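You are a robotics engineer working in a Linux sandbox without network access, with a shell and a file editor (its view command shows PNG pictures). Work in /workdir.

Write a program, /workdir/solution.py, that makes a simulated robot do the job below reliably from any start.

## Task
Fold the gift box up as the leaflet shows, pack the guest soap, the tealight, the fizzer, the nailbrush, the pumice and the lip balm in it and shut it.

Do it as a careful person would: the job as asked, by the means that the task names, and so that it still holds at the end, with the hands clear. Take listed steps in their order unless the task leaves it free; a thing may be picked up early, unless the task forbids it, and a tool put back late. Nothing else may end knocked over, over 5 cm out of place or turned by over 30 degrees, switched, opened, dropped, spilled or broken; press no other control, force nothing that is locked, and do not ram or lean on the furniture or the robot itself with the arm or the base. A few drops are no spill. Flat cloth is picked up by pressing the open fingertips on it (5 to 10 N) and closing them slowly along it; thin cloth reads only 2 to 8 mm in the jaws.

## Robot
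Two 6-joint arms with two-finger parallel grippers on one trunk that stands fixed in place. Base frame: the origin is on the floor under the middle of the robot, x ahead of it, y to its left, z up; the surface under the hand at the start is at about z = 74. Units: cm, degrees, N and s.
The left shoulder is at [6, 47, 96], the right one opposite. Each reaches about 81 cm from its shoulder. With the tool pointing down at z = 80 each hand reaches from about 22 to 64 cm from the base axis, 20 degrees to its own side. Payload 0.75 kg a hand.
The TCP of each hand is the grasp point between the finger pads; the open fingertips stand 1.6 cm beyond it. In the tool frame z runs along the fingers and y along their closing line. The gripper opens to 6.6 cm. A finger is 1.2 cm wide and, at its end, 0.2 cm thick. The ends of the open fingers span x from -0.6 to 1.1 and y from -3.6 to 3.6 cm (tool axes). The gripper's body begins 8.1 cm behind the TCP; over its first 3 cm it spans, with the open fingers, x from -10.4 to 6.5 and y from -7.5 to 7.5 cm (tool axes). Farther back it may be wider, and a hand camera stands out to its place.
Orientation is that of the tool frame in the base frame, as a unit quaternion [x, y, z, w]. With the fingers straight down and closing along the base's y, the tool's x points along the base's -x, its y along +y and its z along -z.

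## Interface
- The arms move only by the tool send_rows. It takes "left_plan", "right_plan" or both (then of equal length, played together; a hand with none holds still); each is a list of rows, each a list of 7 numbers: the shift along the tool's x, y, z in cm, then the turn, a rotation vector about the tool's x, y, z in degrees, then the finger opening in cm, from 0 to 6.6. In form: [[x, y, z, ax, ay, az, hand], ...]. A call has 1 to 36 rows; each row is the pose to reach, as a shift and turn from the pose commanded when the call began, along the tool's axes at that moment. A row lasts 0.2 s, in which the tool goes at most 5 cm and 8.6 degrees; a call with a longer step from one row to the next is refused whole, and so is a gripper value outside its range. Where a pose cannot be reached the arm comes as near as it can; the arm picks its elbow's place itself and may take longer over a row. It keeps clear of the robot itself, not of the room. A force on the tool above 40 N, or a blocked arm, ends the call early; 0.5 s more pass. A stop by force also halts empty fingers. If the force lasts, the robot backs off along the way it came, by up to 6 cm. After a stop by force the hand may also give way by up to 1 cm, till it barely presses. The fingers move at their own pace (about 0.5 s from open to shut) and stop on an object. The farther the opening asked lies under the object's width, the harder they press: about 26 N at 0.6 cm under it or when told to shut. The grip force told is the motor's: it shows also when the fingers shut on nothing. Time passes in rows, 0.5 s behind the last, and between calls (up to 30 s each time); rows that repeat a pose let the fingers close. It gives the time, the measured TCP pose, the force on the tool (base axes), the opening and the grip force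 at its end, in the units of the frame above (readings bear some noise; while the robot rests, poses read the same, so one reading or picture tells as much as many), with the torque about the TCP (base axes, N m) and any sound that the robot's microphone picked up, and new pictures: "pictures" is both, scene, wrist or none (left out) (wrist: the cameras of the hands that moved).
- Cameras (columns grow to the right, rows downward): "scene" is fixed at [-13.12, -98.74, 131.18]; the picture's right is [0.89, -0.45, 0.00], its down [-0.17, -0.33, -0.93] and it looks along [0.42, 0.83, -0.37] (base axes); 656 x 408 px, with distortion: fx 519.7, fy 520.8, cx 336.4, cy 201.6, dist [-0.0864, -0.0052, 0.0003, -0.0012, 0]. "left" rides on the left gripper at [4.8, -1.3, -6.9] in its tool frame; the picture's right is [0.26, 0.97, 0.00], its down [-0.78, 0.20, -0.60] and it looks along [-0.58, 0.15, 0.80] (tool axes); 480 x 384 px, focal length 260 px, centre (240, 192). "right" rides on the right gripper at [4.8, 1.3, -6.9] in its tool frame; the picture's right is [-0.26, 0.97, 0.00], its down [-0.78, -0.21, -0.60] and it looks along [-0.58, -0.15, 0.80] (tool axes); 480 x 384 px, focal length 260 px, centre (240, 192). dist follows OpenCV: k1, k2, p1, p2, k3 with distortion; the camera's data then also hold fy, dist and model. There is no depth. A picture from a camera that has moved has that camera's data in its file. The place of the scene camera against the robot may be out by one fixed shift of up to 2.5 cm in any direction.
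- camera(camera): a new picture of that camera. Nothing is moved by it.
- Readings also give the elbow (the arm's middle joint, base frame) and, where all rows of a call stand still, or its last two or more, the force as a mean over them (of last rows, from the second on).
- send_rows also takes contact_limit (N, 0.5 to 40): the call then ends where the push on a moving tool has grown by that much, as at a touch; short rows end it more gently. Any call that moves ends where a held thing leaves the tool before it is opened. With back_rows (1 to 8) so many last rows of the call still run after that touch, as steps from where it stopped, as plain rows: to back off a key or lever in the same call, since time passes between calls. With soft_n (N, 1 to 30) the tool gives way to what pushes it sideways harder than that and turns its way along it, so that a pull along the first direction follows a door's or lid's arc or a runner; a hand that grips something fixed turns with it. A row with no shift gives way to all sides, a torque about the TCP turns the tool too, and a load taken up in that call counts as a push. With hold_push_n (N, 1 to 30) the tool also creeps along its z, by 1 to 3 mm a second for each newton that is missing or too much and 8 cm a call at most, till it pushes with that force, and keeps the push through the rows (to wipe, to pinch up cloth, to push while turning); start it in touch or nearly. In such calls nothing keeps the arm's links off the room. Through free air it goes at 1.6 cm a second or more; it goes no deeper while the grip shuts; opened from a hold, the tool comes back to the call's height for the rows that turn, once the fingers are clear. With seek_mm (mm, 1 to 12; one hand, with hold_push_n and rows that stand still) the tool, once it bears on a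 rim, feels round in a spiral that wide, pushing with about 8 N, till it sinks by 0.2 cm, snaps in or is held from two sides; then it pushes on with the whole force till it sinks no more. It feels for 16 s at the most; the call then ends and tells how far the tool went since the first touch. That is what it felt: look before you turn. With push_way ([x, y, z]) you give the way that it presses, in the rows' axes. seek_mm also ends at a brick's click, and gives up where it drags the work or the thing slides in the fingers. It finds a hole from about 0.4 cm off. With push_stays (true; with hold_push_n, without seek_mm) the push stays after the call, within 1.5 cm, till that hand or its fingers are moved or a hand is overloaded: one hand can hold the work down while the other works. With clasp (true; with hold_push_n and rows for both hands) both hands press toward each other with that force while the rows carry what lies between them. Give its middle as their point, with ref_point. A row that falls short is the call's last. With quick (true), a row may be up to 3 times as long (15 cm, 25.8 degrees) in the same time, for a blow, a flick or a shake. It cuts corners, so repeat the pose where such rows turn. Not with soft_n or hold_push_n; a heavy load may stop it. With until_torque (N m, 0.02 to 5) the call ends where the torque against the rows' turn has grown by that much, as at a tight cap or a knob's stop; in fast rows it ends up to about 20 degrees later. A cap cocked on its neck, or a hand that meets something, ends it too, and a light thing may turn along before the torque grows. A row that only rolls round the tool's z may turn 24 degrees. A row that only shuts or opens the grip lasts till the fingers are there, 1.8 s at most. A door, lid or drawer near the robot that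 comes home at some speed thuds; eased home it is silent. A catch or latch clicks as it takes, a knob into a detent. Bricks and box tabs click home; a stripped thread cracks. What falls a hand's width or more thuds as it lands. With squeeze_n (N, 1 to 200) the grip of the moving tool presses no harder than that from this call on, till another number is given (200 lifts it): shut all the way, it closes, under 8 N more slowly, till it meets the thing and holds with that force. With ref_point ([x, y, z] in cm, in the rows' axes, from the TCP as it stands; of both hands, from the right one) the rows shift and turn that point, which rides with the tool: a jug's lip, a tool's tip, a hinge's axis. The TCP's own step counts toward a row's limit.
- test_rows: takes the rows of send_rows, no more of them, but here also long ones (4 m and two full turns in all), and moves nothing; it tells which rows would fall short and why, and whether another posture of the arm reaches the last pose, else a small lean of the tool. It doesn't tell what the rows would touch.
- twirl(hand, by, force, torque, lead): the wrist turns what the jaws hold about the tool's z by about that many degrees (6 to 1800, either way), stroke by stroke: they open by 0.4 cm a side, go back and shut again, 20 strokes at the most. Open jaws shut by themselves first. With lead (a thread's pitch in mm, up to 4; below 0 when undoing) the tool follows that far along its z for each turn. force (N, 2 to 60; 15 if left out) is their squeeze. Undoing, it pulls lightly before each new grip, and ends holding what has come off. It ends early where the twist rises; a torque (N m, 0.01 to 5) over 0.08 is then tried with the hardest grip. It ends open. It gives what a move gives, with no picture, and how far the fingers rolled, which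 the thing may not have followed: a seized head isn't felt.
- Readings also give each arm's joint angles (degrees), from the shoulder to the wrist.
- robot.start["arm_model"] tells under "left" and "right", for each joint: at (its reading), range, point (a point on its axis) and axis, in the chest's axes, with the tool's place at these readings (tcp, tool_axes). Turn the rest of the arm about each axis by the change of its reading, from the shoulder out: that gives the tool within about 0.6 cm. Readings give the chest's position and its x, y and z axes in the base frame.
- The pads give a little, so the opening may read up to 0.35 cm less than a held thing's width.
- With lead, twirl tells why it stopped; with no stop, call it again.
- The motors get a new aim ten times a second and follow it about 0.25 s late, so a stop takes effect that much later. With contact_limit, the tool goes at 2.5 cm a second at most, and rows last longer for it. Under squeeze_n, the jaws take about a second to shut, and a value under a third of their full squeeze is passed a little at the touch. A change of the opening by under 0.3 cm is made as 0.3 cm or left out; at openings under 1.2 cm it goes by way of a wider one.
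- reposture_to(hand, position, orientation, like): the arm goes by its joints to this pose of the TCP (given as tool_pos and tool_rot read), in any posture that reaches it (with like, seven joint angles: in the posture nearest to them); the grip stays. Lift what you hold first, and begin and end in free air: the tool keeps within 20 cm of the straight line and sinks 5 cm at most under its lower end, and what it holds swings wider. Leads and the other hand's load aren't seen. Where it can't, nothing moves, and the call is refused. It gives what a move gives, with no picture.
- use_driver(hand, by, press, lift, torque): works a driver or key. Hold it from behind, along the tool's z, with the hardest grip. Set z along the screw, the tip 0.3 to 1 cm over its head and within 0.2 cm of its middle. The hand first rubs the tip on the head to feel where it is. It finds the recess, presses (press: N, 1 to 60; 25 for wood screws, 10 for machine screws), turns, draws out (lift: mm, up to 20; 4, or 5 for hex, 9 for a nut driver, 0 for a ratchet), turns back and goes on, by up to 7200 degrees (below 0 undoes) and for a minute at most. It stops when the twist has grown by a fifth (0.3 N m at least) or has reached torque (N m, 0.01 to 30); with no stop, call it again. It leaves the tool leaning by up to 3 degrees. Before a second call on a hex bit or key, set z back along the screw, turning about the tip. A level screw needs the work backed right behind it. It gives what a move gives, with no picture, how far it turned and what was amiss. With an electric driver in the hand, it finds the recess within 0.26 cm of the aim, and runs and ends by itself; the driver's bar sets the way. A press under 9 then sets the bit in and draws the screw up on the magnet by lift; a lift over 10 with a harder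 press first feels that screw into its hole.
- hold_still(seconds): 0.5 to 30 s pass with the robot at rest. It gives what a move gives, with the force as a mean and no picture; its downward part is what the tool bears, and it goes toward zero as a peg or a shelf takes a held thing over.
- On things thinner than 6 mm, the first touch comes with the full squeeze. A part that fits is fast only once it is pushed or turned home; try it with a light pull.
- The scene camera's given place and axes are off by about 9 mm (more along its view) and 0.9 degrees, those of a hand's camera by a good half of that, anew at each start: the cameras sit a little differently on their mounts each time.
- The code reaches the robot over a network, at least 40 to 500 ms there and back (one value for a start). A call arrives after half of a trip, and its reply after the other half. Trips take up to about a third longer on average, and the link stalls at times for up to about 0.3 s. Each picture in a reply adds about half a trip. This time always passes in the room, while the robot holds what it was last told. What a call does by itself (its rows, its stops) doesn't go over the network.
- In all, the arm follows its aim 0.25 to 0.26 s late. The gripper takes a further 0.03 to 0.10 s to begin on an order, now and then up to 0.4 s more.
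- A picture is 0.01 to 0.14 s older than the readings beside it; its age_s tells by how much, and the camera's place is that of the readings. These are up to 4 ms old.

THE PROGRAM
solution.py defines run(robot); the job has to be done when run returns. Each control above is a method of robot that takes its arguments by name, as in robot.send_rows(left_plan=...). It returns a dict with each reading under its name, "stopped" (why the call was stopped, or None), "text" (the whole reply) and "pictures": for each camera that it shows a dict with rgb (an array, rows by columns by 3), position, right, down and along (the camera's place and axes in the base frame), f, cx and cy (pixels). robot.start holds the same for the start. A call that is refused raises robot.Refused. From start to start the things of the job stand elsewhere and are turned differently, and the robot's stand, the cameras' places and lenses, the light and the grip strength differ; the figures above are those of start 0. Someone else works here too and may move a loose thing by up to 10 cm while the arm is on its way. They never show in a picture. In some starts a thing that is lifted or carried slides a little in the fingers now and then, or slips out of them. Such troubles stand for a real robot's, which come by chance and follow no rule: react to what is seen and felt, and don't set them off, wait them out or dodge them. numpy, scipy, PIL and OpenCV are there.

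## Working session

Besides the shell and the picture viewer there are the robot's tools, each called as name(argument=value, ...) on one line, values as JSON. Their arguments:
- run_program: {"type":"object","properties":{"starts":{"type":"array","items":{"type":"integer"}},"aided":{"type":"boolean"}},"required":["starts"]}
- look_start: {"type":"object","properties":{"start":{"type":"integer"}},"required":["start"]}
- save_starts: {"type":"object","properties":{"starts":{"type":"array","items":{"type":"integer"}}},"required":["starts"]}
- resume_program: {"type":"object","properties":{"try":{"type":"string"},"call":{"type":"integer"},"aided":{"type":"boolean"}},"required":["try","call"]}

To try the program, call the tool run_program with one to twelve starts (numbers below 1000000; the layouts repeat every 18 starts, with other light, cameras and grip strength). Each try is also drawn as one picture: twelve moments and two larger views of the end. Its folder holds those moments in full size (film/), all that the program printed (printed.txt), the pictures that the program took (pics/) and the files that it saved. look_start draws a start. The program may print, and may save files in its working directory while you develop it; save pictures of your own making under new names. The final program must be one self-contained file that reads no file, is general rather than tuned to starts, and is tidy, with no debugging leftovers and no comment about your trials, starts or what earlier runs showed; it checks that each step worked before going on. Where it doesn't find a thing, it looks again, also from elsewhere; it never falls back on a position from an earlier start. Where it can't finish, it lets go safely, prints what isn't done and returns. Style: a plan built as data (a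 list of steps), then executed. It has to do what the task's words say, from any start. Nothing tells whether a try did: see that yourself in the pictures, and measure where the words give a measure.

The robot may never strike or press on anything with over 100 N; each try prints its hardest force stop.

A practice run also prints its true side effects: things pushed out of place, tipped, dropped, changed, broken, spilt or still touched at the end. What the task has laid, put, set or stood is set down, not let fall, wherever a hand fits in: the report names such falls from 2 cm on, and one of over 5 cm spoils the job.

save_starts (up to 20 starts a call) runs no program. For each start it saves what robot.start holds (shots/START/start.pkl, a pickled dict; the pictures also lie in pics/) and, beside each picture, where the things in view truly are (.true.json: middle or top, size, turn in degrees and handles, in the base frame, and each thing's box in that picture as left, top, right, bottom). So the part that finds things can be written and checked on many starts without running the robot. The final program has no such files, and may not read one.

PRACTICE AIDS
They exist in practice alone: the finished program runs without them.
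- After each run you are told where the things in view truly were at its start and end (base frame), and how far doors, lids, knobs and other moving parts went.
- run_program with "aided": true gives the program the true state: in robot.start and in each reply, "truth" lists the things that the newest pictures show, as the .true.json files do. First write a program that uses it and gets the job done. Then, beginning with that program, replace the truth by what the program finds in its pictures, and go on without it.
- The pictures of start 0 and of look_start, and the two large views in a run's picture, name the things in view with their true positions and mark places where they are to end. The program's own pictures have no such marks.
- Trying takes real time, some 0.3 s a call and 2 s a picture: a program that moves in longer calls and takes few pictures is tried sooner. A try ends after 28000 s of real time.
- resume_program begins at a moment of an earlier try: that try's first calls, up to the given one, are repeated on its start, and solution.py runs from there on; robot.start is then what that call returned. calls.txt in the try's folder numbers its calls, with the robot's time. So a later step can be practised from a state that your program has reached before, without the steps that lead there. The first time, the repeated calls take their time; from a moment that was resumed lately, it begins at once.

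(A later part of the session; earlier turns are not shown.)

```bash
cd /workdir; cat src/k_steps.py src/l_plan.py
```

```text
# ---------------------------------------------------------------- the steps

def chart_table(bench):
    """Calibrate on the flat box, then find the table's edge, the leaflet and the things to pack."""
    place, views = survey(bench.hands)
    bench.box = Box(place)
    for arm in bench.hands.arms:
        bench.park(arm)
    for arm in bench.hands.arms:
        views += bench.scout(arm, table_side(arm, 24), 3, (36, 44, 52))
        bench.park(arm)
    chart = Chart(views, 0, bench.edge)
    bench.edge = min(chart.near_edge(), place[0] - 8)
    bench.leaflet = chart.leaflet(bench.edge)
    bench.wares = find_wares(views, WARES, bench.edge, bench.blocks())
    for name in WARES:
        if name not in bench.wares:
            search(bench, name)


def table_side(arm, edge):
    return np.array([(x, -arm.sign * y, TABLE) for x in np.arange(edge, 77, 4) for y in range(10, 55, 4)])


def side_of(panel):
    return 1 if panel.startswith("right") else -1 if panel.startswith("left") else 0


def overhang(bench, box, panel, along):
    """Whether a flat panel's edge hangs over that of the table; None where the two are too close to tell."""
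    ends = [box.on(panel, PANELS[panel].length + away, along)[0] - bench.edge for away in (0, 1.3)]
    return True if max(ends) < -1.2 else False if min(ends) > 1 else None


def pry(bench, arm, turn_of_hand, panel, along, hinge, push):
    """Lift a flat panel by its edge till its crease keeps it off the table."""
    for aside, harder in ((0, 0), (0, 0), (0.7, 2), (-0.7, 0), (0, 3), (0.7, -2)):
        hanging = bool(overhang(bench, bench.box, panel, along))
        stroke = prying(bench.box, panel, along + aside, hinge, push + harder, hanging)
        touches = stroke.touches
        bench.run(arm, stroke, turn_of_hand, touches[1:3])
        if not hanging:
            bench.depth[arm] += np.clip(bench.miss(arm, stroke, touches[2])[2], -0.8, 0.8)
        bench.run(arm, stroke, turn_of_hand, touches[3:7])
        at_edge = bench.miss(arm, stroke, touches[6])
        bench.run(arm, stroke, turn_of_hand, touches[7:13], 1.2)
        slipped = (bench.miss(arm, stroke, touches[12]) - at_edge) @ stroke.facing > 1.5
        bench.run(arm, stroke, turn_of_hand, touches[13:] + touches[:1], 8, 2, pictures="wrist")
        bench.expect({hinge: bench.box.angles[hinge] + (0 if slipped else 9)}, 8)
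        if slipped and bench.glance(arm) and bench.box.angles[hinge] < 3:
            continue
        bench.look(hinge)
        if lifted(bench.box, panel):
            return
        bench.enter(arm, stroke, turn_of_hand)
    raise Failed("the %s stays flat" % hinge)


def lifted(box, panel):
    return box.on(panel, PANELS[panel].length, 0, -CARD / 2)[2] > TABLE + 0.5


def fold_up(bench, panel, along, holds, bend, least, station):
    """Pry a panel up and bend it so far over that it springs back to at least an angle."""
    if bench.box.angles[panel] >= least:
        return
    if bench.box.angles[panel] > 60:
        bend = min(bend + 10, 170)

    def make(box):
        stroke, hanging = bending(box.bent({panel: max(box.angles[panel], 12)}), panel, along, bend), overhang(
            bench, box, panel, along)
        if not lifted(box, panel):
            first = prying(box, panel, along, panel, 10, hanging)
            stroke = None if hanging is None else first._replace(touches=first.touches + stroke.touches)
        return stroke, [holding(box, -side_of(panel) * x, y, 23) for x, y in holds]

    arm, turn_of_hand = bench.prepare(make, station)
    if not lifted(bench.box, panel):
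        pry(bench, arm, turn_of_hand, panel, along, panel, 10)
    for _ in range(3):
        stroke = bending(bench.box, panel, along, bend)
        bench.enter(arm, stroke, turn_of_hand)
        bench.expect({panel: 0.6 * (bend - 13)}, 90)
        bench.run(arm, stroke, turn_of_hand, stroke.touches[1:-10])
        bench.expect({ear: -20 for ear in family(panel)[1:]}, 45)
        bench.drive(arm, stroke, turn_of_hand, stroke.touches[-10:-5])
        bench.run(arm, stroke, turn_of_hand, stroke.touches[-5:])
        bench.look(panel)
        if bench.box.angles[panel] >= least or not lifted(bench.box, panel):
            break
        if bench.box.angles[panel] > least - 25:
            bend = min(bend + (least + 4 - bench.box.angles[panel]) / 0.6, 172)
    if bench.box.angles[panel] < least - 3:
        raise Failed("the %s springs back too far" % panel)


def turn_in(bench, ear, station):
    """Sweep an ear in so far that it springs back to about square."""
    end = np.sign(PANELS[ear].crease[1])
    side, bend = PANELS[ear].parent, 155
    if bench.doubts[ear] > 5:
        bench.look(ear)
    if bench.box.angles[ear] >= 78:
        return
    arm, turn_of_hand = bench.prepare(lambda box: (sweeping(box, ear, bend), [
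        holding(box, -side_of(ear) * x, -end * y, 15) for x, y in ((2, 2), (4, 3.5), (0, 4))]), station)
    for _ in range(3):
        stroke = sweeping(bench.box, ear, bend)
        bench.enter(arm, stroke, turn_of_hand)
        bench.expect({ear: 50}, 100)
        bench.expect({side: bench.box.angles[side]}, 6)
        bench.run(arm, stroke, turn_of_hand, stroke.touches[1:10], 8, 3)
        bench.run(arm, stroke, turn_of_hand, stroke.touches[10:], 7)
        bench.expect({ear: 88}, 100)
        bench.look(ear)
        if bench.box.angles[ear] >= 78:
            return
        bend = min(bend + 8, 170)
    raise Failed("the %s springs back too far" % ear)


def front_locked(box):
    return box.angles["front wall"] > 82 and box.angles["wall top"] + box.angles["inner wall"] > 168


def lock_front(bench, station):
    """Raise the front wall, roll its inner half over the ears and click its tabs into the base."""
    if front_locked(bench.box):
        return
    if not lifted(bench.box, "inner wall"):
        arm, turn_of_hand = bench.prepare(lambda box: (prying(box, "inner wall", 0, "front wall", 8, False),
                                                       [holding(box, 0, y, 20) for y in (4, 6)]), station)
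        pry(bench, arm, turn_of_hand, "inner wall", 0, "front wall", 8)
    arm, turn_of_hand = bench.prepare(lambda box: (rolling(box), [holding(box, 0, y, 22) for y in (1, 3, 5)]), station)
    stroke, touches = rolling(bench.box), locking(bench.box)

    def run(part, speed=3, rest=1, **options):
        """The wall comes and goes between the fingers, which the robot takes for a thing that was lost."""
        try:
            bench.run(arm, stroke, turn_of_hand, part, speed, rest, **options)
        except Failed as trouble:
            if "left the tool" not in str(trouble):
                raise
            bench.run(arm, stroke, turn_of_hand, part[-1:], speed, rest, **options)
        return "click" in bench.hands.reply["text"]

    bench.expect({"front wall": 60, "wall top": 60, "inner wall": 60}, 70)
    run(stroke.touches[1:7])
    for touch in stroke.touches[7:]:
        run([touch])
    run(touches[:1], rest=3)
    run(touches[1:3], 5, 2)
    run(touches[3:4], rest=5, squeeze_n=10)
    clicked = any(run([touch], rest=2) for touch in touches[4:7])
    run(touches[7:9], 5, 2, squeeze_n=200)
    run(touches[9:11], 5, 3)
    if clicked:
        run(touches[11:13], rest=2)
        bench.expect({"front wall": 89, "wall top": 92, "inner wall": 87}, 5)
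    run(touches[13:], 6)
    bench.look("front wall")
    if not front_locked(bench.box):
        raise Failed("the front wall is not locked")


def base_holds(box):
    return [holding(box, 0, y, 18) for y in (0, -2, 2)]


def raise_back(bench, wing, station):
    """Swing the lid up by a wing to start the back wall's crease, then push the back wall upright."""
    if bench.box.angles["back wall"] < 15:
        arm, turn_of_hand = bench.prepare(lambda box: (hoisting(box, wing), base_holds(box)), station)
        stroke = hoisting(bench.box, wing)
        bench.expect({"back wall": 22}, 30)
        bench.expect({"lid": 0}, 8)
        for first, last, rest in ((1, 2, 1), (2, 3, 4), (3, 9, 1), (9, 11, 0), (11, 12, 3), (12, 13, 0)):
            bench.run(arm, stroke, turn_of_hand, stroke.touches[first:last], rest=rest)
        bench.look("back wall", "lid")
        if bench.box.angles["back wall"] < 15:
            raise Failed("the back wall stays flat")
    if bench.box.angles["back wall"] < 32:
        arm, turn_of_hand = bench.prepare(lambda box: (raising(box), base_holds(box)), station)
        stroke = raising(bench.box)
        bench.run(arm, stroke, turn_of_hand, stroke.touches[1:-4])
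        bench.expect({"back wall": 42, "lid": 10}, 25)
        bench.run(arm, stroke, turn_of_hand, stroke.touches[-4:], 8)
        bench.look("back wall", "lid")
        if bench.box.angles["back wall"] < 32:
            raise Failed("the back wall sinks back")


def lid_shut(box):
    return box.angles["back wall"] > 80 and box.angles["back wall"] + box.angles["lid"] > 174


def shutting_strokes(box):
    stroke = shutting(box)
    return stroke, [steadying(box, 0, 18, [touch.box for touch in stroke.touches[-9:-6]])]


def shut_lid(bench, station):
    """Push the lid over, tuck its flap in behind the front wall and press it down."""
    if lid_shut(bench.box):
        return
    arm, turn_of_hand = bench.prepare(shutting_strokes, station)
    stroke = shutting(bench.box)
    other, hold, held = bench.holder
    bench.run(arm, stroke, turn_of_hand, stroke.touches[1:-6], 4)
    crease = (arm.pose()[0] - bench.box.point(0, 7.3, 4.84)) @ rot_z(bench.box.place[2])
    bench.expect({"back wall": 90, "lid": 94.6 - heading((-crease[1], crease[2]))}, 3)
    other.steady, bench.holder = False, None
    bench.run(other, hold, held, [hold.touches[-3], tucking(bench.box)[0]], 6, 2, pictures="wrist")
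    bench.glance(other)
    stroke, tuck = shutting(bench.box), tucking(bench.box)
    bench.run(other, hold, held, tuck[1:3], 4)
    for touch in tuck[3:-3]:
        bench.run(other, hold, held, [touch], 3)
    for touches in zip(stroke.touches[-6:-3], tuck[-3:]):
        ends = {mover: mover.reach(*bench.aim(mover, path, turned, touch)[:2])[0]
                for mover, path, turned, touch in zip((arm, other), (stroke, hold), (turn_of_hand, held), touches)}
        bench.play({mover: [(mover.aim + (q - mover.aim) * share, 0) for share in (0.33, 0.67, 1)]
                    for mover, q in ends.items()}, 1)
    bench.run(other, hold, held, tuck[:1], 5)
    for touch in stroke.touches[-3:]:
        bench.run(arm, stroke, turn_of_hand, [touch], 3)
    bench.expect({"back wall": 88, "lid": 93, "flap": 86}, 6)
    bench.park(other)
    bench.look("lid")
    if not lid_shut(bench.box):
        raise Failed("the lid does not stay shut")


# ---------------------------------------------------------------- packing

GRIP = 10


def sight_ware(bench, views, name):
    """Note where views show a thing, and any other that is not packed yet. Says whether they show it."""
    names = [other for other in WARES if other not in bench.packed]
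    found = find_wares(views, names, bench.edge, bench.box.blocks() + [bench.leaflet])
    bench.wares |= {other: place for other, place in found.items() if other == name or other not in bench.wares
                    or np.hypot(*(place - bench.wares[other])[:2]) < 12}
    return name in found


def search(bench, name):
    """Look for a thing round where it last lay, then all over the table. Says whether it was found."""
    areas = [(arm, table_side(arm, bench.edge + 2), 4, (30, 38, 46)) for arm in bench.hands.arms]
    if name in bench.wares:
        last = vec(*bench.wares[name][:2], TABLE)
        areas.sort(key=lambda area: area[0].sign * last[1])
        areas.insert(0, (areas[0][0], last + np.array(list(product((-8, 0, 8), (-8, 0, 8), (0,)))), 2, (28, 35, 42)))
    for arm, *area in areas:
        bench.park(bench.hands.other(arm))
        if any(sight_ware(bench, [view], name) for view in bench.scout(arm, *area)):
            return True
    return False


def slot_place(box, slot):
    return vec(*box.point(*slot[:2])[:2], box.place[2] + slot[2])


def lean_of(turns):
    """How far hands lean about their closing line, toward their camera's side or away from it."""
    return np.round(np.degrees(np.arcsin(turns[..., 2, 0])))


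class Haul(NamedTuple):
    """A thing's way from the table to a target on a floor; the fingers close across it, or askew by an angle."""
    name: str
    target: np.ndarray
    floor: float
    skew: float = 0

    @property
    def width(self):
        return WARES[self.name].size[1 if abs(self.skew) < 45 else 0]

    def held_by(self, arm):
        return -0.6 < arm.gap - self.width < 0.6 + abs(self.skew) / 30

    def stroke(self, box, place, floor, play):
        yaws = range(0, 360, 15) if WARES[self.name].round else (0, 180)
        turns = ramps(rot_z(place[2] + self.skew)[:, 1], (0,), yaws, range(0, 46, 9))
        return handling(box, vec(*place[:2], floor), turns, min(self.width + play + abs(self.skew) / 25, WIDE_OPEN))

    def taking(self, box, place):
        return self.stroke(box, place, TABLE, 2.4)

    def putting(self, box):
        return self.stroke(box, self.target, self.floor, 0.5)


def share_haul(bench, box, haul):
    """The best worth, arm and turns of its hand for a haul; the hand leans alike at both ends."""
    best = 0.0, None, None, None
    things = bench.things(haul.name)
    inside = [WARES[other].block(slot_place(box, slot)) for other, slot in bench.packed.items()]
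    for arm in bench.hands.arms:
        takes, taking = rank(arm, haul.taking(box, bench.wares[haul.name]), things)
        if len(takes):
            puts, putting = rank(arm, haul.putting(box), things + inside)
            worth = (0.8 * np.minimum(taking[:, None], putting) + 0.1 * (taking[:, None] + putting)
                     - 0.002 * np.abs(lean_of(puts))) * (lean_of(takes)[:, None] == lean_of(puts))
            if worth.size and worth.max() > best[0]:
                i, k = np.unravel_index(worth.argmax(), worth.shape)
                best = worth.max(), arm, takes[i], puts[k]
    return best


def carry_ware(bench, haul):
    """Take a thing from the table and set it down at a target. Gives the arm, which is left above it."""
    name = haul.name
    for _ in range(4):
        _, arm, take, put = share_haul(bench, bench.box, haul)
        if arm is None:
            raise Failed("no way is found to move the %s" % name)
        planned = bench.wares[name]
        bench.park(bench.hands.other(arm))
        bench.enter(arm, haul.taking(bench.box, planned), take, picture=True)
        if not sight_ware(bench, [bench.hands.view(arm)], name) and not search(bench, name):
            raise Failed("the %s is not found" % name)
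        twist = wrap(2 * (bench.wares[name] - planned)[2]) / 2
        if np.hypot(*(bench.wares[name] - planned)[:2]) < 1.5 and abs(twist) < 15:
            break
    else:
        raise Failed("the %s does not lie still" % name)
    stroke, take = haul.taking(bench.box, bench.wares[name]), rot_z(twist) @ take
    above, near, down = stroke.touches
    bench.enter(arm, stroke, take)
    bench.run(arm, stroke, take, [near, down], 7, 2)
    bench.run(arm, stroke, take, [down._replace(opening=0.01)], rest=7, squeeze_n=GRIP)
    if not haul.held_by(arm):
        raise Failed("the %s is not in the fingers" % name)
    bench.run(arm, stroke, take, [above._replace(opening=0.01)], 10, 0)
    stroke = haul.putting(bench.box)
    above, near, down = stroke.touches
    bench.travel(arm, arm.reach(*stroke.pose(above, put))[0], 0.01, 1.5)
    bench.run(arm, stroke, put, [touch._replace(opening=0.01) for touch in (near, down._replace(force=-1.5 * UP))], 6, 2)
    if not haul.held_by(arm):
        raise Failed("the %s has slipped out" % name)
    bench.run(arm, stroke, put, [down], rest=3)
    bench.run(arm, stroke, put, [near, above], 8, 0, squeeze_n=200)
    bench.run(arm, stroke, put, [above._replace(opening=WIDE_OPEN)], rest=3, pictures="wrist")
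    return arm


def fetch(bench, name):
    """Move a thing that the hand reaches only at a slant to a free spot nearer to its arm."""
    place = bench.wares[name]
    spots = np.array(list(product(np.arange(bench.edge + 7, 54, 2), np.sign(place[1]) * np.arange(20, 50, 2), (TABLE,))))
    spots = spots[distance(spots, bench.box.blocks() + bench.things(name)) > 7]
    spots = spots[np.argsort(np.hypot(spots[:, 0] - 44, np.abs(spots[:, 1]) - 38))[:12:4]]
    hauls = [Haul(name, vec(*spot[:2], angle), TABLE, skew) for spot in spots for angle, skew in (
        [(0, 0)] if WARES[name].round else product((0, 45, -45, 90), (0, 15, -15, 30, -30, 90, 78, 102)))]
    if not hauls:
        raise Failed("there is no free spot for the %s" % name)
    haul = max(hauls, key=lambda h: share_haul(bench, bench.box, h)[0] / (1 + abs(h.skew) / 60))
    carry_ware(bench, haul)
    bench.wares[name] = haul.target * (1, 1, not WARES[name].round)


def pack(bench, name, slot):
    """Lay a thing in its place in the box."""
    def haul(box):
        return Haul(name, slot_place(box, slot), TABLE + CARD)

    if name not in bench.wares and not search(bench, name):
        raise Failed("the %s is not found" % name)
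    stroke = haul(bench.box).taking(Box((-100, 0, 0)), bench.wares[name])
    upright = stroke._replace(turns=stroke.turns[np.abs(lean_of(stroke.turns)) < 20])
    if max(rank(arm, upright, bench.things(name))[1].max(initial=0) for arm in bench.hands.arms) < 0.2:
        fetch(bench, name)
    lid_side = bench.wares[name][1] * bench.box.way(0, 1)[1] > 0
    bench.settle(lambda box: share_haul(bench, box, haul(box))[0], (37, -7 if lid_side else 7, 180))
    arm = carry_ware(bench, haul(bench.box))
    del bench.wares[name]
    bench.packed[name] = slot
    bench.glance(arm)


# ---------------------------------------------------------------- the plan

class Step(NamedTuple):
    what: str
    action: Callable
    arguments: tuple = ()


MIDDLE = 40, 0, 180
SLOTS = {"guest soap": (-4.6, 3.0, 90), "tealight": (5.5, -2.4, 0), "fizzer": (1.1, -2.4, 0),
         "nailbrush": (0.0, 3.0, 90), "pumice": (4.7, 3.0, 90), "lip balm": (-4.3, -3.0, 0)}


def make_plan(box):
    """The steps of the job. Each fold names the place of the box at which the arms reach it best."""
    near, far = ("right", "left") if cos(box.place[2]) < 0 else ("left", "right")
    side_holds, wing_holds, flap_holds = ((3, 0), (6, 0)), ((3, 17), (3, 14), (0, 13)), ((0, 15), (0, 13.5))
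    return [
        Step("fold up the near side", fold_up, (near + " side", 0, side_holds, 155, 85, (42, 0, 180))),
        Step("fold up the far side", fold_up, (far + " side", 0, side_holds, 155, 85, (37, 0, 180))),
        *(Step("turn in the %s front ear" % side, turn_in, (side + " front ear", MIDDLE)) for side in (far, near)),
        Step("roll the front wall over and lock it", lock_front, (MIDDLE,)),
        *(Step("turn in the %s back ear" % side, turn_in, (side + " back ear", MIDDLE)) for side in (far, near)),
        Step("fold the far wing of the lid", fold_up, (far + " wing", -0.8, wing_holds, 168, 89, (40, 8, 170))),
        Step("fold the flap of the lid", fold_up, ("flap", 0, flap_holds, 118, 58, (40, 8, 175))),
        Step("fold the near wing of the lid", fold_up, (near + " wing", -0.8, wing_holds, 168, 89, (40, 10, 188))),
        Step("raise the back wall", raise_back, (near + " wing", MIDDLE)),
        *(Step("pack the " + name, pack, (name, slot)) for name, slot in SLOTS.items()),
        Step("shut the lid", shut_lid, (MIDDLE,))]


def attempt(bench, step, tries=4):
    """Do a step; after a trouble get the hands clear, look again and go on from what is seen."""
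    for count in range(tries):
        try:
            if count and bench.box:
                bench.look(*(name for name, doubt in bench.doubts.items() if doubt > 5))
            step.action(bench, *step.arguments)
            return True
        except (Failed, bench.hands.robot.Refused) as trouble:
            print("Trying to %s: %s." % (step.what, trouble))
            bench.recover()
    return False


def finish(bench):
    bench.let_go()
    for arm in bench.hands.arms:
        bench.park(arm)


def run(robot):
    bench = Bench(Hands(robot))
    if not attempt(bench, Step("find the box and the things", chart_table)):
        print("Nothing is done: the box was not found.")
        return
    plan = make_plan(bench.box)
    while plan and attempt(bench, plan[0]):
        plan.pop(0)
    attempt(bench, Step("take the hands clear", finish), 1)
    print("Not done: %s." % "; ".join(step.what for step in plan) if plan else "The box is folded, packed and shut.")
```

```bash
cd /workdir; cat src/g_survey.py src/g_table.py; cat dev/harness.py dev/build.py dev/env.py
```

```text
# ---------------------------------------------------------------- the flat blank and the calibration

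def blank_samples():
    """Points on the flat blank's outline, with the ways out of it and along it."""
    blank = Box((0, 0, 0))
    beyond = EDGE_POINTS + 0.6 * EDGE_OUTWARD + blank.point(0, 0)
    eye = blank.point(0, 6, 1000)
    keep = (EDGE_POINTS[:, 2] > CARD / 2) & np.isinf(shoot(blank, eye, beyond - eye)[0])
    return EDGE_POINTS[keep], EDGE_OUTWARD[keep], EDGE_ALONG[keep]


def finger_samples():
    """Points on the outline of the open fingers, from the fingertips, with the ways out of it and along it."""
    samples = []
    for m in (1, -1):
        for a, b, out, count in (((0.87, 3.56, 1.6), (1.63, 5.04, -2), (1, 0, 0.3), 12),
                                 ((-0.07, 3.27, 1.6), (0.87, 3.27, 1.6), (0, -1, 0), 6),
                                 ((-1.68, 3.71, -3), (-0.07, 3.27, 1.6), (0, -1, 0), 12)):
            a, b, out = (np.array(v) * (1, m, 1) for v in (a, b, out))
            samples += [(a + (b - a) * t - TIP, out, b - a) for t in np.linspace(0.15, 0.85, count)]
    return np.array(samples).transpose(1, 0, 2)


HIGH_ABOVE = vec(42, 0, 1000)
BLANK_EDGE = blank_samples()
FINGER_EDGE = finger_samples()


def on_table(place, points):
    """Points of the box's axes in the base frame; place is its x, y and turn."""
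    return points @ rot_z(place[2]).T + (place[0], place[1], TABLE)


def trace_blank(view, place):
    """Fit the blank's outline to one picture. Gives the share of it that fits and the edge points found."""
    points, outward, along = BLANK_EDGE
    origin = rot_z(place[2]).T @ (view.camera[0] - (place[0], place[1], TABLE)), rot_z(place[2]).T @ view.camera[1]
    pivot = origin[0] + origin[1][:, 2] * origin[0][2] / max(-origin[1][2, 2], 0.5)

    def camera(x):
        return pivot + turn(x[3:]) @ (origin[0] - pivot) + x[:3], turn(x[3:]) @ origin[1]

    x = np.zeros(6)
    for window in (30, 22, 15, 10, 6, 4, 3):
        pixels, normals = view.across(points, outward, along, camera(x))
        found, offset = view.card_edges(pixels, normals, window)
        if found.sum() < 20:
            return 0.0, None
        target = (pixels + normals * offset[:, None])[found]

        def miss(values):
            return np.sum((view.project(points[found], camera(values)) - target) * normals[found], 1)

        x, _ = solve(miss, x, 0, vec(2, 2, 1.5, 5, 5, 5), 2.0, window / 5)
    good = np.abs(miss(x)) < 1.0
    shown = np.all([view.lookup(view.hidden, pixels + k * normals, 1.0) < 0.1 for k in (-4, 4)], 0)
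    return good.sum() / max(shown.sum(), 40), (points[found][good], target[good], normals[found][good])


def trace_fingers(views):
    """The edge points of the open fingers in an arm's pictures, or None."""
    view, arm = views[0], views[0].arm
    green = np.mean([v.rgb[..., 1] for v in views], 0)
    points, outward, along = FINGER_EDGE
    place, axes = arm.mount()
    best = 0, None
    for guess in [vec(0, 0, 0)] + [vec(x, y, 0) for x in (-0.6, 0.6) for y in (-0.5, 0.5)]:
        x = guess
        for window in (40, 30, 20, 10, 6, 4):
            pixels, normals = view.across(points, outward, along, (place + x, axes))
            steps = np.arange(-window, window + 0.01, 0.5)
            level = view.lookup(green, pixels[:, None] + normals[:, None] * steps[None, :, None], 50.0)
            rise = (level[:, 4:] - level[:, :-4]) * (level[:, :-4] < 90)
            peak = np.clip(rise.argmax(1), 2, rise.shape[1] - 3)
            weight = np.maximum(np.take_along_axis(rise, peak[:, None] + np.arange(-2, 3), 1), 1e-3)
            target = pixels + normals * (steps[peak + 2] + weight @ np.arange(-1, 1.1, 0.5) / weight.sum(1))[:, None]
            found = weight.max(1) > 20

            def miss(values):
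                return np.sum((view.project(points, (place + values, axes)) - target) * normals, 1) * found

            x, _ = solve(miss, x, 0, vec(0.6, 0.6, 0.6), 1.0, window / 6)
        good = found & (np.abs(miss(x)) < 1.0)
        if good.sum() > best[0]:
            best = good.sum(), (points[good], target[good], normals[good])
    return best[1] if best[0] > 0.6 * len(points) else None


def adjust(arms, place, traced, fingers):
    """Fit both arms' calibration and the blank's place to all traced pictures. Gives the place and each miss."""
    size = len(CALIBRATION_SPREAD)

    def misses(x):
        own = dict(zip(arms, x[3:].reshape(-1, size)))
        parts = [np.sum((view.project(on_table(x, points), view.arm.camera(view.joints, own[view.arm])) - target)
                        * normals, 1) for view, (points, target, normals) in traced]
        return parts + [2 * np.sum((view.project(points, view.arm.mount(own[view.arm])) - target) * normals, 1)
                        for view, (points, target, normals) in fingers]

    x = np.concatenate([place] + [arm.calibration for arm in arms])
    mean = np.concatenate([place, np.zeros(size * len(arms))])
    spread = np.concatenate([vec(10, 10, 20)] + [CALIBRATION_SPREAD] * len(arms))
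    for reach in (40, 10, 3):
        x, _ = solve(lambda values: np.concatenate(misses(values)), x, mean, spread, 4.0, reach, 2)
    for arm, values in zip(arms, x[3:].reshape(-1, size)):
        arm.calibration = values
    return x[:3], [float(np.sqrt(np.mean(part ** 2))) for part in misses(x)[:len(traced)]]


def survey_postures(arm, place, count):
    """Well spread postures, on the arm's own side, from which its camera sees much of the blank's outline."""
    rng = np.random.default_rng(0)
    middle = on_table(place, vec(0, 6, 0))
    tries = 1500
    tips = middle + rng.uniform((-14, 8, 9), (6, 22, 22), (tries, 3)) * (1, -arm.sign, 1)
    rots = np.array([leaning(arm.sign * a, b, c) for a, b, c in rng.uniform((-10, 0, -180), (130, 55, 180), (tries, 3))])
    q, margin = arm.reach(tips, rots)
    corners = tips[:, None] + HAND_CORNERS @ rots.transpose(0, 2, 1)
    fit = ((margin > 8) & (np.abs(q[:, 3]) < 70) & (corners[..., 2].min(1) > TABLE + 7) & (corners[..., 0].min(1) > 21)
           & (corners[..., 0].max(1) < 54) & ((-arm.sign * (corners[..., 1] - middle[1])).min(1) > 5))
    eyes, axes = map(np.array, zip(*map(arm.camera, q[fit])))
    rim = on_table(place, BLANK_EDGE[0])
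    useful = np.sum(in_sight(eyes, axes, rim) & (cdist(eyes, rim) < 48), 1)
    q = q[fit][np.argsort(useful)[::-1][:max(fit.sum() // 3, 3 * count)]]
    chosen = [q[0]]
    while len(chosen) < count:
        apart = np.linalg.norm((q[:, None] - np.array(chosen)) / vec(12, 12, 20, 18, 14, 70), axis=2).min(1)
        chosen.append(q[apart.argmax()])
    return sorted(chosen, key=lambda joints: joints[5])


def survey(hands):
    """Find the flat blank and calibrate both arms and their cameras on it. Gives its place and the views."""
    start = hands.robot.start["pictures"]
    evidence = sum(view.card_map() for view in [View(start["scene"])] + [View(start[a.name], a) for a in hands.arms])
    places = [match_box(evidence, Box((42, 0, angle)), HIGH_ABOVE, 30, 60) for angle in (0, 180)]
    postures = {arm: survey_postures(arm, places[0], 7) for arm in hands.arms}
    for arm in hands.arms:
        hands.anchor(arm)
    views = []
    for k in range(7):
        hands.play({arm: hands.swing(arm, postures[arm][k], WIDE_OPEN) for arm in hands.arms}, 2, pictures="wrist")
        views += [hands.view(arm) for arm in hands.arms]
    maps = [view.card_map() for view in views]
    options = []
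    for place in places:
        traces = [trace_blank(view, match_box(m, Box(place), HIGH_ABOVE, 9, 15)) for view, m in zip(views, maps)]
        options.append((sum(share for share, _ in traces), place, traces))
    _, place, traces = max(options, key=lambda option: option[0])
    traced = [(view, edge) for view, (share, edge) in zip(views, traces) if share > 0.6]
    fingers = [(views[k], trace_fingers(views[k::2])) for k in (0, 1)]
    place, misses = adjust(hands.arms, place, traced, [f for f in fingers if f[1] is not None])
    if len(traced) < 6 or np.median(misses) > 1.5:
        raise Failed("the flat box is not made out")
    for view in views:
        view.camera = view.arm.camera(view.joints)
    return place, views


# ---------------------------------------------------------------- the table and the things on it

class Ware(NamedTuple):
    """A thing to pack: its size, the radius of its corners, the height of its straight sides, and how its
    middle looks against the table (redder, bluer, lighter, rougher)."""
    size: tuple
    corner: float
    sides: float
    looks: tuple

    @property
    def round(self):
        return 2 * self.corner >= self.size[0]

    def rim(self):
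        """Points round it, seen from above, and the way out at each."""
        out = np.array([(cos(a), sin(a), 0) for a in np.arange(5, 360, 10.0)])
        core = vec(*self.size[:2], 0) / 2 - (self.corner, self.corner, 0)
        points = np.sign(out) * core + self.corner * out
        if self.round:
            return points, out
        flat = [(way * (core + self.corner) + t * core * (1 - np.abs(way)), way) for t in np.linspace(-0.9, 0.9, 7)
                for way in (vec(1, 0, 0), vec(-1, 0, 0), vec(0, 1, 0), vec(0, -1, 0))]
        return np.concatenate([np.array(flat).transpose(1, 0, 2), [points[4::9], out[4::9]]], 1)

    def block(self, place):
        return vec(*place[:2], TABLE + self.size[2] / 2), rot_z(place[2]), vec(*self.size) / 2


WARES = {"guest soap": Ware((5.2, 3.5, 1.8), 0.6, 1.6, (0.03, 0.2, -0.03, 0.06)),
         "tealight": Ware((3.8, 3.8, 1.6), 1.9, 1.6, (0.07, -0.72, -0.01, 0.03)),
         "fizzer": Ware((4.0, 4.0, 1.8), 2.0, 1.7, (0.27, 0.21, -0.22, 0.02)),
         "nailbrush": Ware((5.4, 2.8, 1.9), 0.4, 0.8, (0.0, 0.0, -0.3, 0.13)),
         "pumice": Ware((5.0, 3.2, 1.8), 0.6, 1.6, (-0.01, 0.05, -0.28, 0.03)),
         "lip balm": Ware((4.0, 4.0, 1.8), 2.0, 1.7, (0.02, 0.1, -0.07, 0.09))}
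CELL = 0.4


def traits(view):
    """How red, how blue, how light and how rough each pixel is."""
    red, green, blue = np.log(cv2.GaussianBlur(view.rgb.astype(np.float32), (0, 0), 0.7) + 6).transpose(2, 0, 1)
    rough = cv2.GaussianBlur((green - cv2.GaussianBlur(green, (0, 0), 2)) ** 2, (0, 0), 1.5)
    return red - green, blue - green, green, np.sqrt(np.maximum(rough, 0))


def disc_mean(image, known, inner, outer):
    """The mean of the known cells in a ring round each cell."""
    steps = np.arange(-12, 13) * CELL
    radius = np.hypot(*np.meshgrid(steps, steps))
    ring = ((radius >= inner) & (radius < outer)).astype(np.float32)
    return cv2.filter2D(image * known, -1, ring) / np.maximum(cv2.filter2D(1.0 * known, -1, ring), 0.4 * ring.sum())


class Chart:
    """The table from above at some height, as views show it: each cell's traits against those of the bare table."""

    def __init__(self, views, height, edge):
        self.x, self.y = np.meshgrid(np.arange(14, 92, CELL), np.arange(-66, 66, CELL), indexing="ij")
        points = np.dstack([self.x, self.y, np.full(self.x.shape, TABLE + height)])
        total, weights = np.zeros((5, *self.x.shape)), np.zeros(self.x.shape)
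        for view in views:
            pixels = view.project(points)
            steep = (view.camera[0][2] - TABLE) / np.linalg.norm(points - view.camera[0], axis=-1)
            shown = (view.lookup(view.hidden, pixels, 1.0) < 0.1) & (steep > 0.55)
            values = np.array([view.lookup(image, pixels) for image in (*traits(view), view.card)])
            bare = shown & (values[4] < 0.1) & (self.x > edge + 1) & (self.x < edge + 34)
            if bare.sum() > 200:
                total += (values - np.median(values[:, bare], 1)[:, None, None]) * shown * steep ** 3
                weights += shown * steep ** 3
        self.traits, self.known = total[:4] / np.maximum(weights, 1e-6), weights > 0
        self.card = total[4] > 0.15 * weights

    def at(self, image, points):
        cells = (points[..., :2] - (self.x[0, 0], self.y[0, 0])) / CELL
        return map_coordinates(image, np.moveaxis(cells, -1, 0), order=1)

    def near_edge(self):
        """The x at which the table begins."""
        odd = np.minimum(np.abs(self.traits[:3]).T @ (15, 10, 1.5), 1).T
        count = self.known & ~self.card & (np.abs(self.y) < 45)
        rows = np.sum(odd * count, 1) / np.maximum(count.sum(1), 1)
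        rows[count.sum(1) < 30] = 1
        fall = np.convolve(rows, [-1, -1, -2, -2, 2, 2, 1, 1], "same") - 4 * np.convolve(rows, np.arange(41) < 20, "same") / 20
        return self.x[fall[:70].argmax(), 0] - CELL / 2

    def leaflet(self, edge):
        """The leaflet as a block that leans back: the best straight foot line with white paper behind it."""
        paper = np.clip(self.traits[1] / 0.08, 0, 1)
        along = np.linspace(-20, 20, 21)
        x, y = (part.ravel() for part in np.meshgrid(np.arange(edge + 25, 90, CELL), np.arange(-35, 36, 1.0)))
        best = -np.inf, None
        for angle in range(-24, 25, 2):
            def mean(behind, offsets):
                ways = np.array([(behind, offset, 0) for offset in offsets]) @ rot_z(angle).T
                return self.at(paper, np.column_stack([x, y])[:, None] + ways[:, :2]).mean(1)

            score = mean(1, along) + mean(2.5, along) - mean(-0.7, along) - mean(-2, along) - 0.2 * mean(1, (-23, 23))
            best = max(best, (score.max(), (x[score.argmax()], y[score.argmax()], angle)), key=lambda option: option[0])
        x, y, angle = best[1]
        axes = rot_z(angle) @ rot_y(30)
        return vec(x, y, TABLE) + axes @ (9, 0, 16), axes, vec(9.3, 21.6, 17)

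    def spots(self, edge, blocks):
        """The cells in the middle of small things on the table, clear of some blocks, how well each stands out,
        and how it looks."""
        points = np.dstack([self.x, self.y, np.full(self.x.shape, TABLE + 0.2)])
        free = self.known & ~self.card & (self.x > edge + 0.5) & (distance(points, blocks) > 0.5)
        own = np.array([image - cv2.resize(median_filter((image * free)[1::3, 1::3], 9), image.shape[::-1])
                        for image in self.traits])
        odd = np.minimum(np.linalg.norm(own.T / (0.06, 0.07, 0.3, 0.08), axis=-1), 1).T
        clear = disc_mean(odd, free, 0, 1.9) - disc_mean(odd, free, 3.2, 4.4)
        chosen = (clear > 0.25) & (disc_mean(1.0 * free, free | True, 0, 1.5) > 0.7) & (np.abs(self.y) < 59) & (self.x < 82)
        return points[chosen], clear[chosen], np.array([disc_mean(image, free, 0, 1.5)[chosen] for image in own]).T


def find_wares(views, names, edge, blocks):
    """The places of those of some things that views show on the table, clear of some blocks."""
    points, clear, looks = Chart(views, 1.6, edge).spots(edge, blocks)
    options = []
    for name in names:
        own = np.array(WARES[name].looks)
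        scatter = vec(0.02, 0.02, 0.1, 0.025) + vec(0.2, 0.2, 0, 0.3) * np.abs(own)
        costs = np.linalg.norm((looks - own) / scatter, axis=1) + 4 * (0.8 - clear)
        for _ in range(3):
            if costs.min(initial=np.inf) > 4.5:
                break
            point = points[costs.argmin()]
            view = max(views, key=lambda v: v.fitness(point))
            place, share = fit_ware(view, WARES[name], point, 1.4)
            options.append((costs.min() + 10 * (0.9 - share), name, place))
            costs[np.linalg.norm(points - point, axis=1) < 3] = np.inf
    found = {}
    for cost, name, place in sorted(options, key=lambda option: option[0]):
        if cost < 4.5 and name not in found and all(np.hypot(*(place - p)[:2]) > 2.5 for p in found.values()):
            found[name] = place
    find_wares.options = options
    return found


def fit_ware(view, ware, near, reach, floor=TABLE):
    """The place of a thing, within reach of a guess, at which its edges show best, and the share of them that do."""
    slopes = np.array([np.gradient(image * weight) for image, weight in zip(traits(view), (3, 3, 1))])
    tensor = [cv2.GaussianBlur(np.sum(slopes[:, i] * slopes[:, k], 0), (0, 0), 0.8) for i, k in ((1, 1), (0, 1), (0, 0))]
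    rim, out = ware.rim()

    def shown(centres, angle):
        points, ways = rim @ rot_z(angle).T + (*centres.mean(0), floor), out @ rot_z(angle).T
        front = np.sum(ways * (view.camera[0] - points), 1) > 0.15 * (view.camera[0][2] - floor)
        points = np.concatenate([points + ware.sides * UP, points[front] + 0.15 * UP])
        ways = np.concatenate([ways, ways[front]])
        u, v = view.across(points, ways, np.cross(UP, ways))[1].T
        pixels = view.project(points + np.pad(centres - centres.mean(0), ((0, 0), (0, 1)))[:, None])
        xx, xy, yy = (view.lookup(part, pixels) for part in tensor)
        square = np.sqrt(np.maximum((xx - yy) * (u * u - v * v) + 4 * xy * u * v, 0))
        free = view.lookup(view.hidden, pixels, 1.0) < 0.1
        return np.sum(np.tanh(square / 0.06) * free, 1) / np.maximum(free.sum(1), 0.6 * len(points))

    place, share = vec(*near[:2], 0), 0.0
    for span, step, spin in ((reach, 0.2, np.arange(0, 180, 10)), (0.21, 0.07, np.arange(-7.5, 8, 2.5))):
        centres = place[:2] + np.array(list(product(np.arange(-span, span + 0.01, step), repeat=2)))
        angles = [0.0] if ware.round else place[2] + spin
        shares = np.array([shown(centres, angle) for angle in angles])
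        i, k = np.unravel_index(shares.argmax(), shares.shape)
        place, share = vec(*centres[k], angles[i]), shares[i, k]
    return place, share
import pickle, base64, zlib, time, traceback, builtins
np.set_printoptions(suppress=True, linewidth=200, precision=2)
LOG=[]; VIEWS=[]; OFF=np.zeros(3); ASSIST=False; UNTIL=None; BRIEF=[]
def note(*a): LOG.append('%d %.0f '%(REC.n,REC.t)+' '.join(map(str,a)))
def print(*a): note('##',*a); BRIEF.append('%d '%REC.n+' '.join(map(str,a)).replace('Trying to ','')[:110])
def tname(p): return p.replace(' wing',' lid wing').replace('flap','lid flap')
ab=lambda k:''.join(w[0] for w in k.split()).upper() if ' ' in k else k
class Rec:
    def __init__(s, robot, n0=0):
        s.robot=robot; s.start=robot.start; s.Refused=robot.Refused; s.log=[]; s.n=n0; s.truth={}; s.fresh={}; s.hands=None; s.t=0; s._old={}
        s.eat(robot.start)
    def eat(s, r):
        s.t=r.get('time',s.t)
        if r.get('truth') and r.get('pictures'):
            s.fresh={t['name'].replace('gift box ',''):t for t in r['truth']}; s.truth.update(s.fresh)
    def __getattr__(s, k):
        f=getattr(s.robot,k)
        def g(**kw):
            try: r=f(**kw)
            except s.Refused as e: note('REFUSED',k,e); raise
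            s.n+=1; s.eat(r)
            e=dict(n=s.n,call=k,kw=kw,reply={a:b for a,b in r.items() if a not in('pictures','truth')},pics=list(r.get('pictures',{})))
            if s.hands is not None: e['arms']={a.name:dict(aim=a.aim.copy(),cal=a.calibration.copy(),drag=a.drag.copy()) for a in s.hands.arms}
            s.log.append(e)
            x=[l for l in r.get('text','').split('\n') if l and (not l.startswith(('left','right','time','chest','taken','stops so','stopped')) or 'reach' in l)]
            if r.get('stopped') or x: note('!!',(r.get('stopped') or '')[:90],x)
            return r
        return g
    def news(s):
        now={ab(k):'%.0f'%(t['now']+0.01) for k,t in sorted(s.fresh.items()) if 'now' in t}
        out=' '.join('%s=%s'%(k,v) for k,v in now.items() if abs(float(s._old.get(k,0))-float(v))>0.9); s._old.update(now); return out
def true_box(b):
    t=REC.fresh.get('gift box'); place=vec(*t['centre'][:2],t['yaw'])+OFF if t else None
    return place,{p:REC.fresh[tname(p)]['now'] for p in PANELS if 'now' in REC.fresh.get(tname(p),{})}
_view=Hands.view
def _logged(self,arm):
    v=_view(self,arm)
    VIEWS.append(dict(n=REC.n,arm=arm.name,joints=arm.joints.copy(),gap=arm.gap,cal=arm.calibration.copy(),png=cv2.imencode('.png',v.rgb)[1].tobytes(),f=v.focal,c=v.centre,truth=dict(REC.truth),fresh=list(REC.fresh),off=OFF.copy(),other=self.other(arm).joints.copy()))
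    return v
Hands.view=_logged
_track=track; SHARES=[]
def track(*a):
    r=_track(*a); SHARES.append(round(r[2],2)); return r
_glance=Bench.glance
def glance(b,arm,search=False):
    before=b.box; doubts=dict(b.doubts); SHARES.clear(); ok=_glance(b,arm,search)
    VIEWS[-1].update(prior=(before.place,before.angles,doubts),post=(b.box.place,b.box.angles,dict(b.doubts)),search=search)
    place,ang=true_box(b); s='glance %s%s #%d %s'%(arm.name[0],'*'*search,len(VIEWS)-1,SHARES)
    s+=' '+' '.join('%s=%.0f~%.0f'%(ab(p),b.box.angles[p],b.doubts[p]) for p in PANELS if doubts[p]>4 or abs(b.box.angles[p]-before.angles[p])>3)
    if place is not None:
        e=wrap(b.box.place-place); bad={p:a for p,a in ang.items() if abs(a-b.box.angles[p])>5}
        s+=' err %s | %s'%(e.round(1),REC.news())
        if bad: s+=' BAD '+' '.join('%s %.0f/%.0f'%(ab(p),b.box.angles[p],a) for p,a in bad.items())
        if ASSIST:
            if np.hypot(*e[:2])>0.7 or abs(e[2])>2.5: b.box=b.box.at(place); s+=' SETPLACE'
            bad|={p:a for p,a in ang.items() if b.doubts[p]>4.9}
            b.box=b.box.bent(bad); b.doubts|={p:2.0 for p in bad}; ok=True
    else: s+=' at %s'%b.box.place.round(1)
    note(s); return ok
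Bench.glance=glance
_shift=Bench.shift
def shift(b,place): note('shift',b.box.place.round(1),'->',place.round(1)); _shift(b,place)
Bench.shift=shift
_prep=Bench.prepare
def prepare(b,make,liked):
    arm,T=_prep(b,make,liked); note('prepared',arm.name,'q',arm.aim.round(),'hold',b.holder[0].aim.round()); return arm,T
Bench.prepare=prepare
_miss=Bench.miss
def miss(b,arm,stroke,touch):
    m=_miss(b,arm,stroke,touch); note('   miss',(m@rot_z(b.box.place[2])).round(2),'F',(arm.force@rot_z(b.box.place[2])).round()); return m
Bench.miss=miss
_sight=sight_ware
def sight_ware(b,views,name):
    r=_sight(b,views,name); t=REC.fresh.get(name); VIEWS[-1]['ware']=name
    note('sight #%d'%(len(VIEWS)-1),name,r,b.wares.get(name),t and (vec(*t['centre'][:2],t['yaw'])+OFF).round(1),sorted(round(c,1) for c,m,p in find_wares.options if m==name)); return r
_held=Haul.held_by
def held_by(h,arm): note('gap %.2f of %.1f'%(arm.gap,h.width)); return _held(h,arm)
Haul.held_by=held_by
def checkpoint(b,name,index):
    h=b.holder and (b.hands.arms.index(b.holder[0]),[(t.point,t.force) for t in b.holder[1].touches],tuple(b.holder[1][1:]),b.holder[2])
    st=dict(n=REC.n,arms=[dict(a.__dict__) for a in b.hands.arms],place=b.box.place,angles=b.box.angles,holder=h,depth=list(b.depth.values()),off=OFF.copy(),index=index,first=FIRST,
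        rest={k:v for k,v in b.__dict__.items() if k not in('hands','box','holder','depth')})
    pickle.dump(st,open('ck_%s.pkl'%name,'wb'))
def begin(robot):
    global REC,FIRST
    st=pickle.loads(zlib.decompress(base64.b64decode(STATE))) if STATE else None
    REC=Rec(robot,st['n'] if st else 0); hands=Hands(REC); REC.hands=hands; b=Bench(hands)
    if st:
        for a,d in zip(hands.arms,st['arms']): a.__dict__.update(d)
        b.__dict__.update(st['rest']); b.box=Box(st['place'],st['angles']); b.depth=dict(zip(hands.arms,st['depth'])); OFF[:]=st['off']; FIRST=st['first']
        if st['holder']:
            i,t,rest,held=st['holder']; b.holder=hands.arms[i],Stroke([Touch(p,b.box,f) for p,f in t],*rest),held
    return b,st
def save(b):
    pickle.dump(REC.log,open('log.pkl','wb')); open('log.txt','w').write('\n'.join(LOG)+'\n')
    pickle.dump(dict(views=VIEWS,cal={a.name:a.calibration for a in b.hands.arms}),open('views.pkl','wb'))
    builtins.print('\n'.join(BRIEF[-7:]))
def run(robot):
    global FIRST
    t0=time.time(); b,st=begin(robot); k=-1
    try:
        if not st:
            if not attempt(b,Step('find',chart_table)): return
            FIRST=b.box.place; VIEWS[0]['place']=FIRST; g=REC.truth.get('gift box')
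            if g: OFF[:]=wrap(FIRST-vec(*g['centre'][:2],g['yaw']))
            note('charted',FIRST,'off',OFF,'edge',b.edge,'leaflet',b.leaflet[0],{n[:3]:p.round(1).tolist() for n,p in b.wares.items()})
        plan=make_plan(Box(FIRST))
        for k in range(st['index'] if st else 0,UNTIL or len(plan)):
            checkpoint(b,str(k),k); note('== step',k,plan[k].what)
            if not attempt(b,plan[k],TRIES): break
        else: k+=1; checkpoint(b,str(k),k)
        attempt(b,Step('clear',finish),1)
    except Exception: print(traceback.format_exc()[-700:]); BRIEF.append(LOG[-1][-400:])
    finally:
        BRIEF.append('reached step %d, call %d, t %.0f, real %.0f'%(k,REC.n,REC.t,time.time()-t0)); save(b)
TRIES=4
# usage: build.py "python settings or file" [run checkpoint]
import sys,glob,base64,zlib,pickle,os
src=''.join(open(f).read() for f in sorted(glob.glob('/workdir/src/*.py')))
state=''
if len(sys.argv)>2:
    raw=open(f'/workdir/runs/{sys.argv[2]}/ck_{sys.argv[3]}.pkl','rb').read(); state=base64.b64encode(zlib.compress(raw)).decode()
    print('resume call',pickle.loads(raw)['n'])
extra=open(sys.argv[1]).read() if os.path.exists(sys.argv[1]) else sys.argv[1]
out=src+'\nSTATE=%r\n'%state+open('/workdir/dev/harness.py').read()+'\n'+extra+'\n'
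compile(out,'solution.py','exec'); open('/workdir/solution.py','w').write(out)
import sys,glob,pickle
exec(''.join(open(f).read() for f in sorted(glob.glob('/workdir/src/*.py'))))
np.set_printoptions(suppress=True, linewidth=200, precision=2)
def ideal_arms():
    r={n+k:v for n in('left','right') for k,v in (('_joint angles',[30,10,0,80,0,80,0]),('_opening',6.6),('_wrist_force',[0,0,0]))}
    return Arm('left',r),Arm('right',r)
def load_views(run):
    D=pickle.load(open(f'/workdir/runs/{run}/views.pkl','rb')); out=[]
    for d in D['views']:
        a={x.name:x for x in ideal_arms()}[d['arm']]; a.joints=d['joints']; a.gap=d['gap']; a.calibration=d['cal'] if np.any(d['cal']) else D['cal'][d['arm']]
        v=View(dict(rgb=cv2.imdecode(np.frombuffer(d['png'],np.uint8),1),f=d['f'][0],fy=d['f'][1],cx=d['c'][0],cy=d['c'][1]),a); v.d=d; out.append(v)
    return out
def grid_png(ims,cols,path='/workdir/v/a.png',scale=1):
    from PIL import Image
    ims=list(ims)+[0*ims[0]]*(-len(ims)%cols)
    im=Image.fromarray(np.vstack([np.hstack(ims[r:r+cols]) for r in range(0,len(ims),cols)]).astype(np.uint8))
    im.resize((int(im.width*scale),int(im.height*scale)),Image.LANCZOS).save(path)
```

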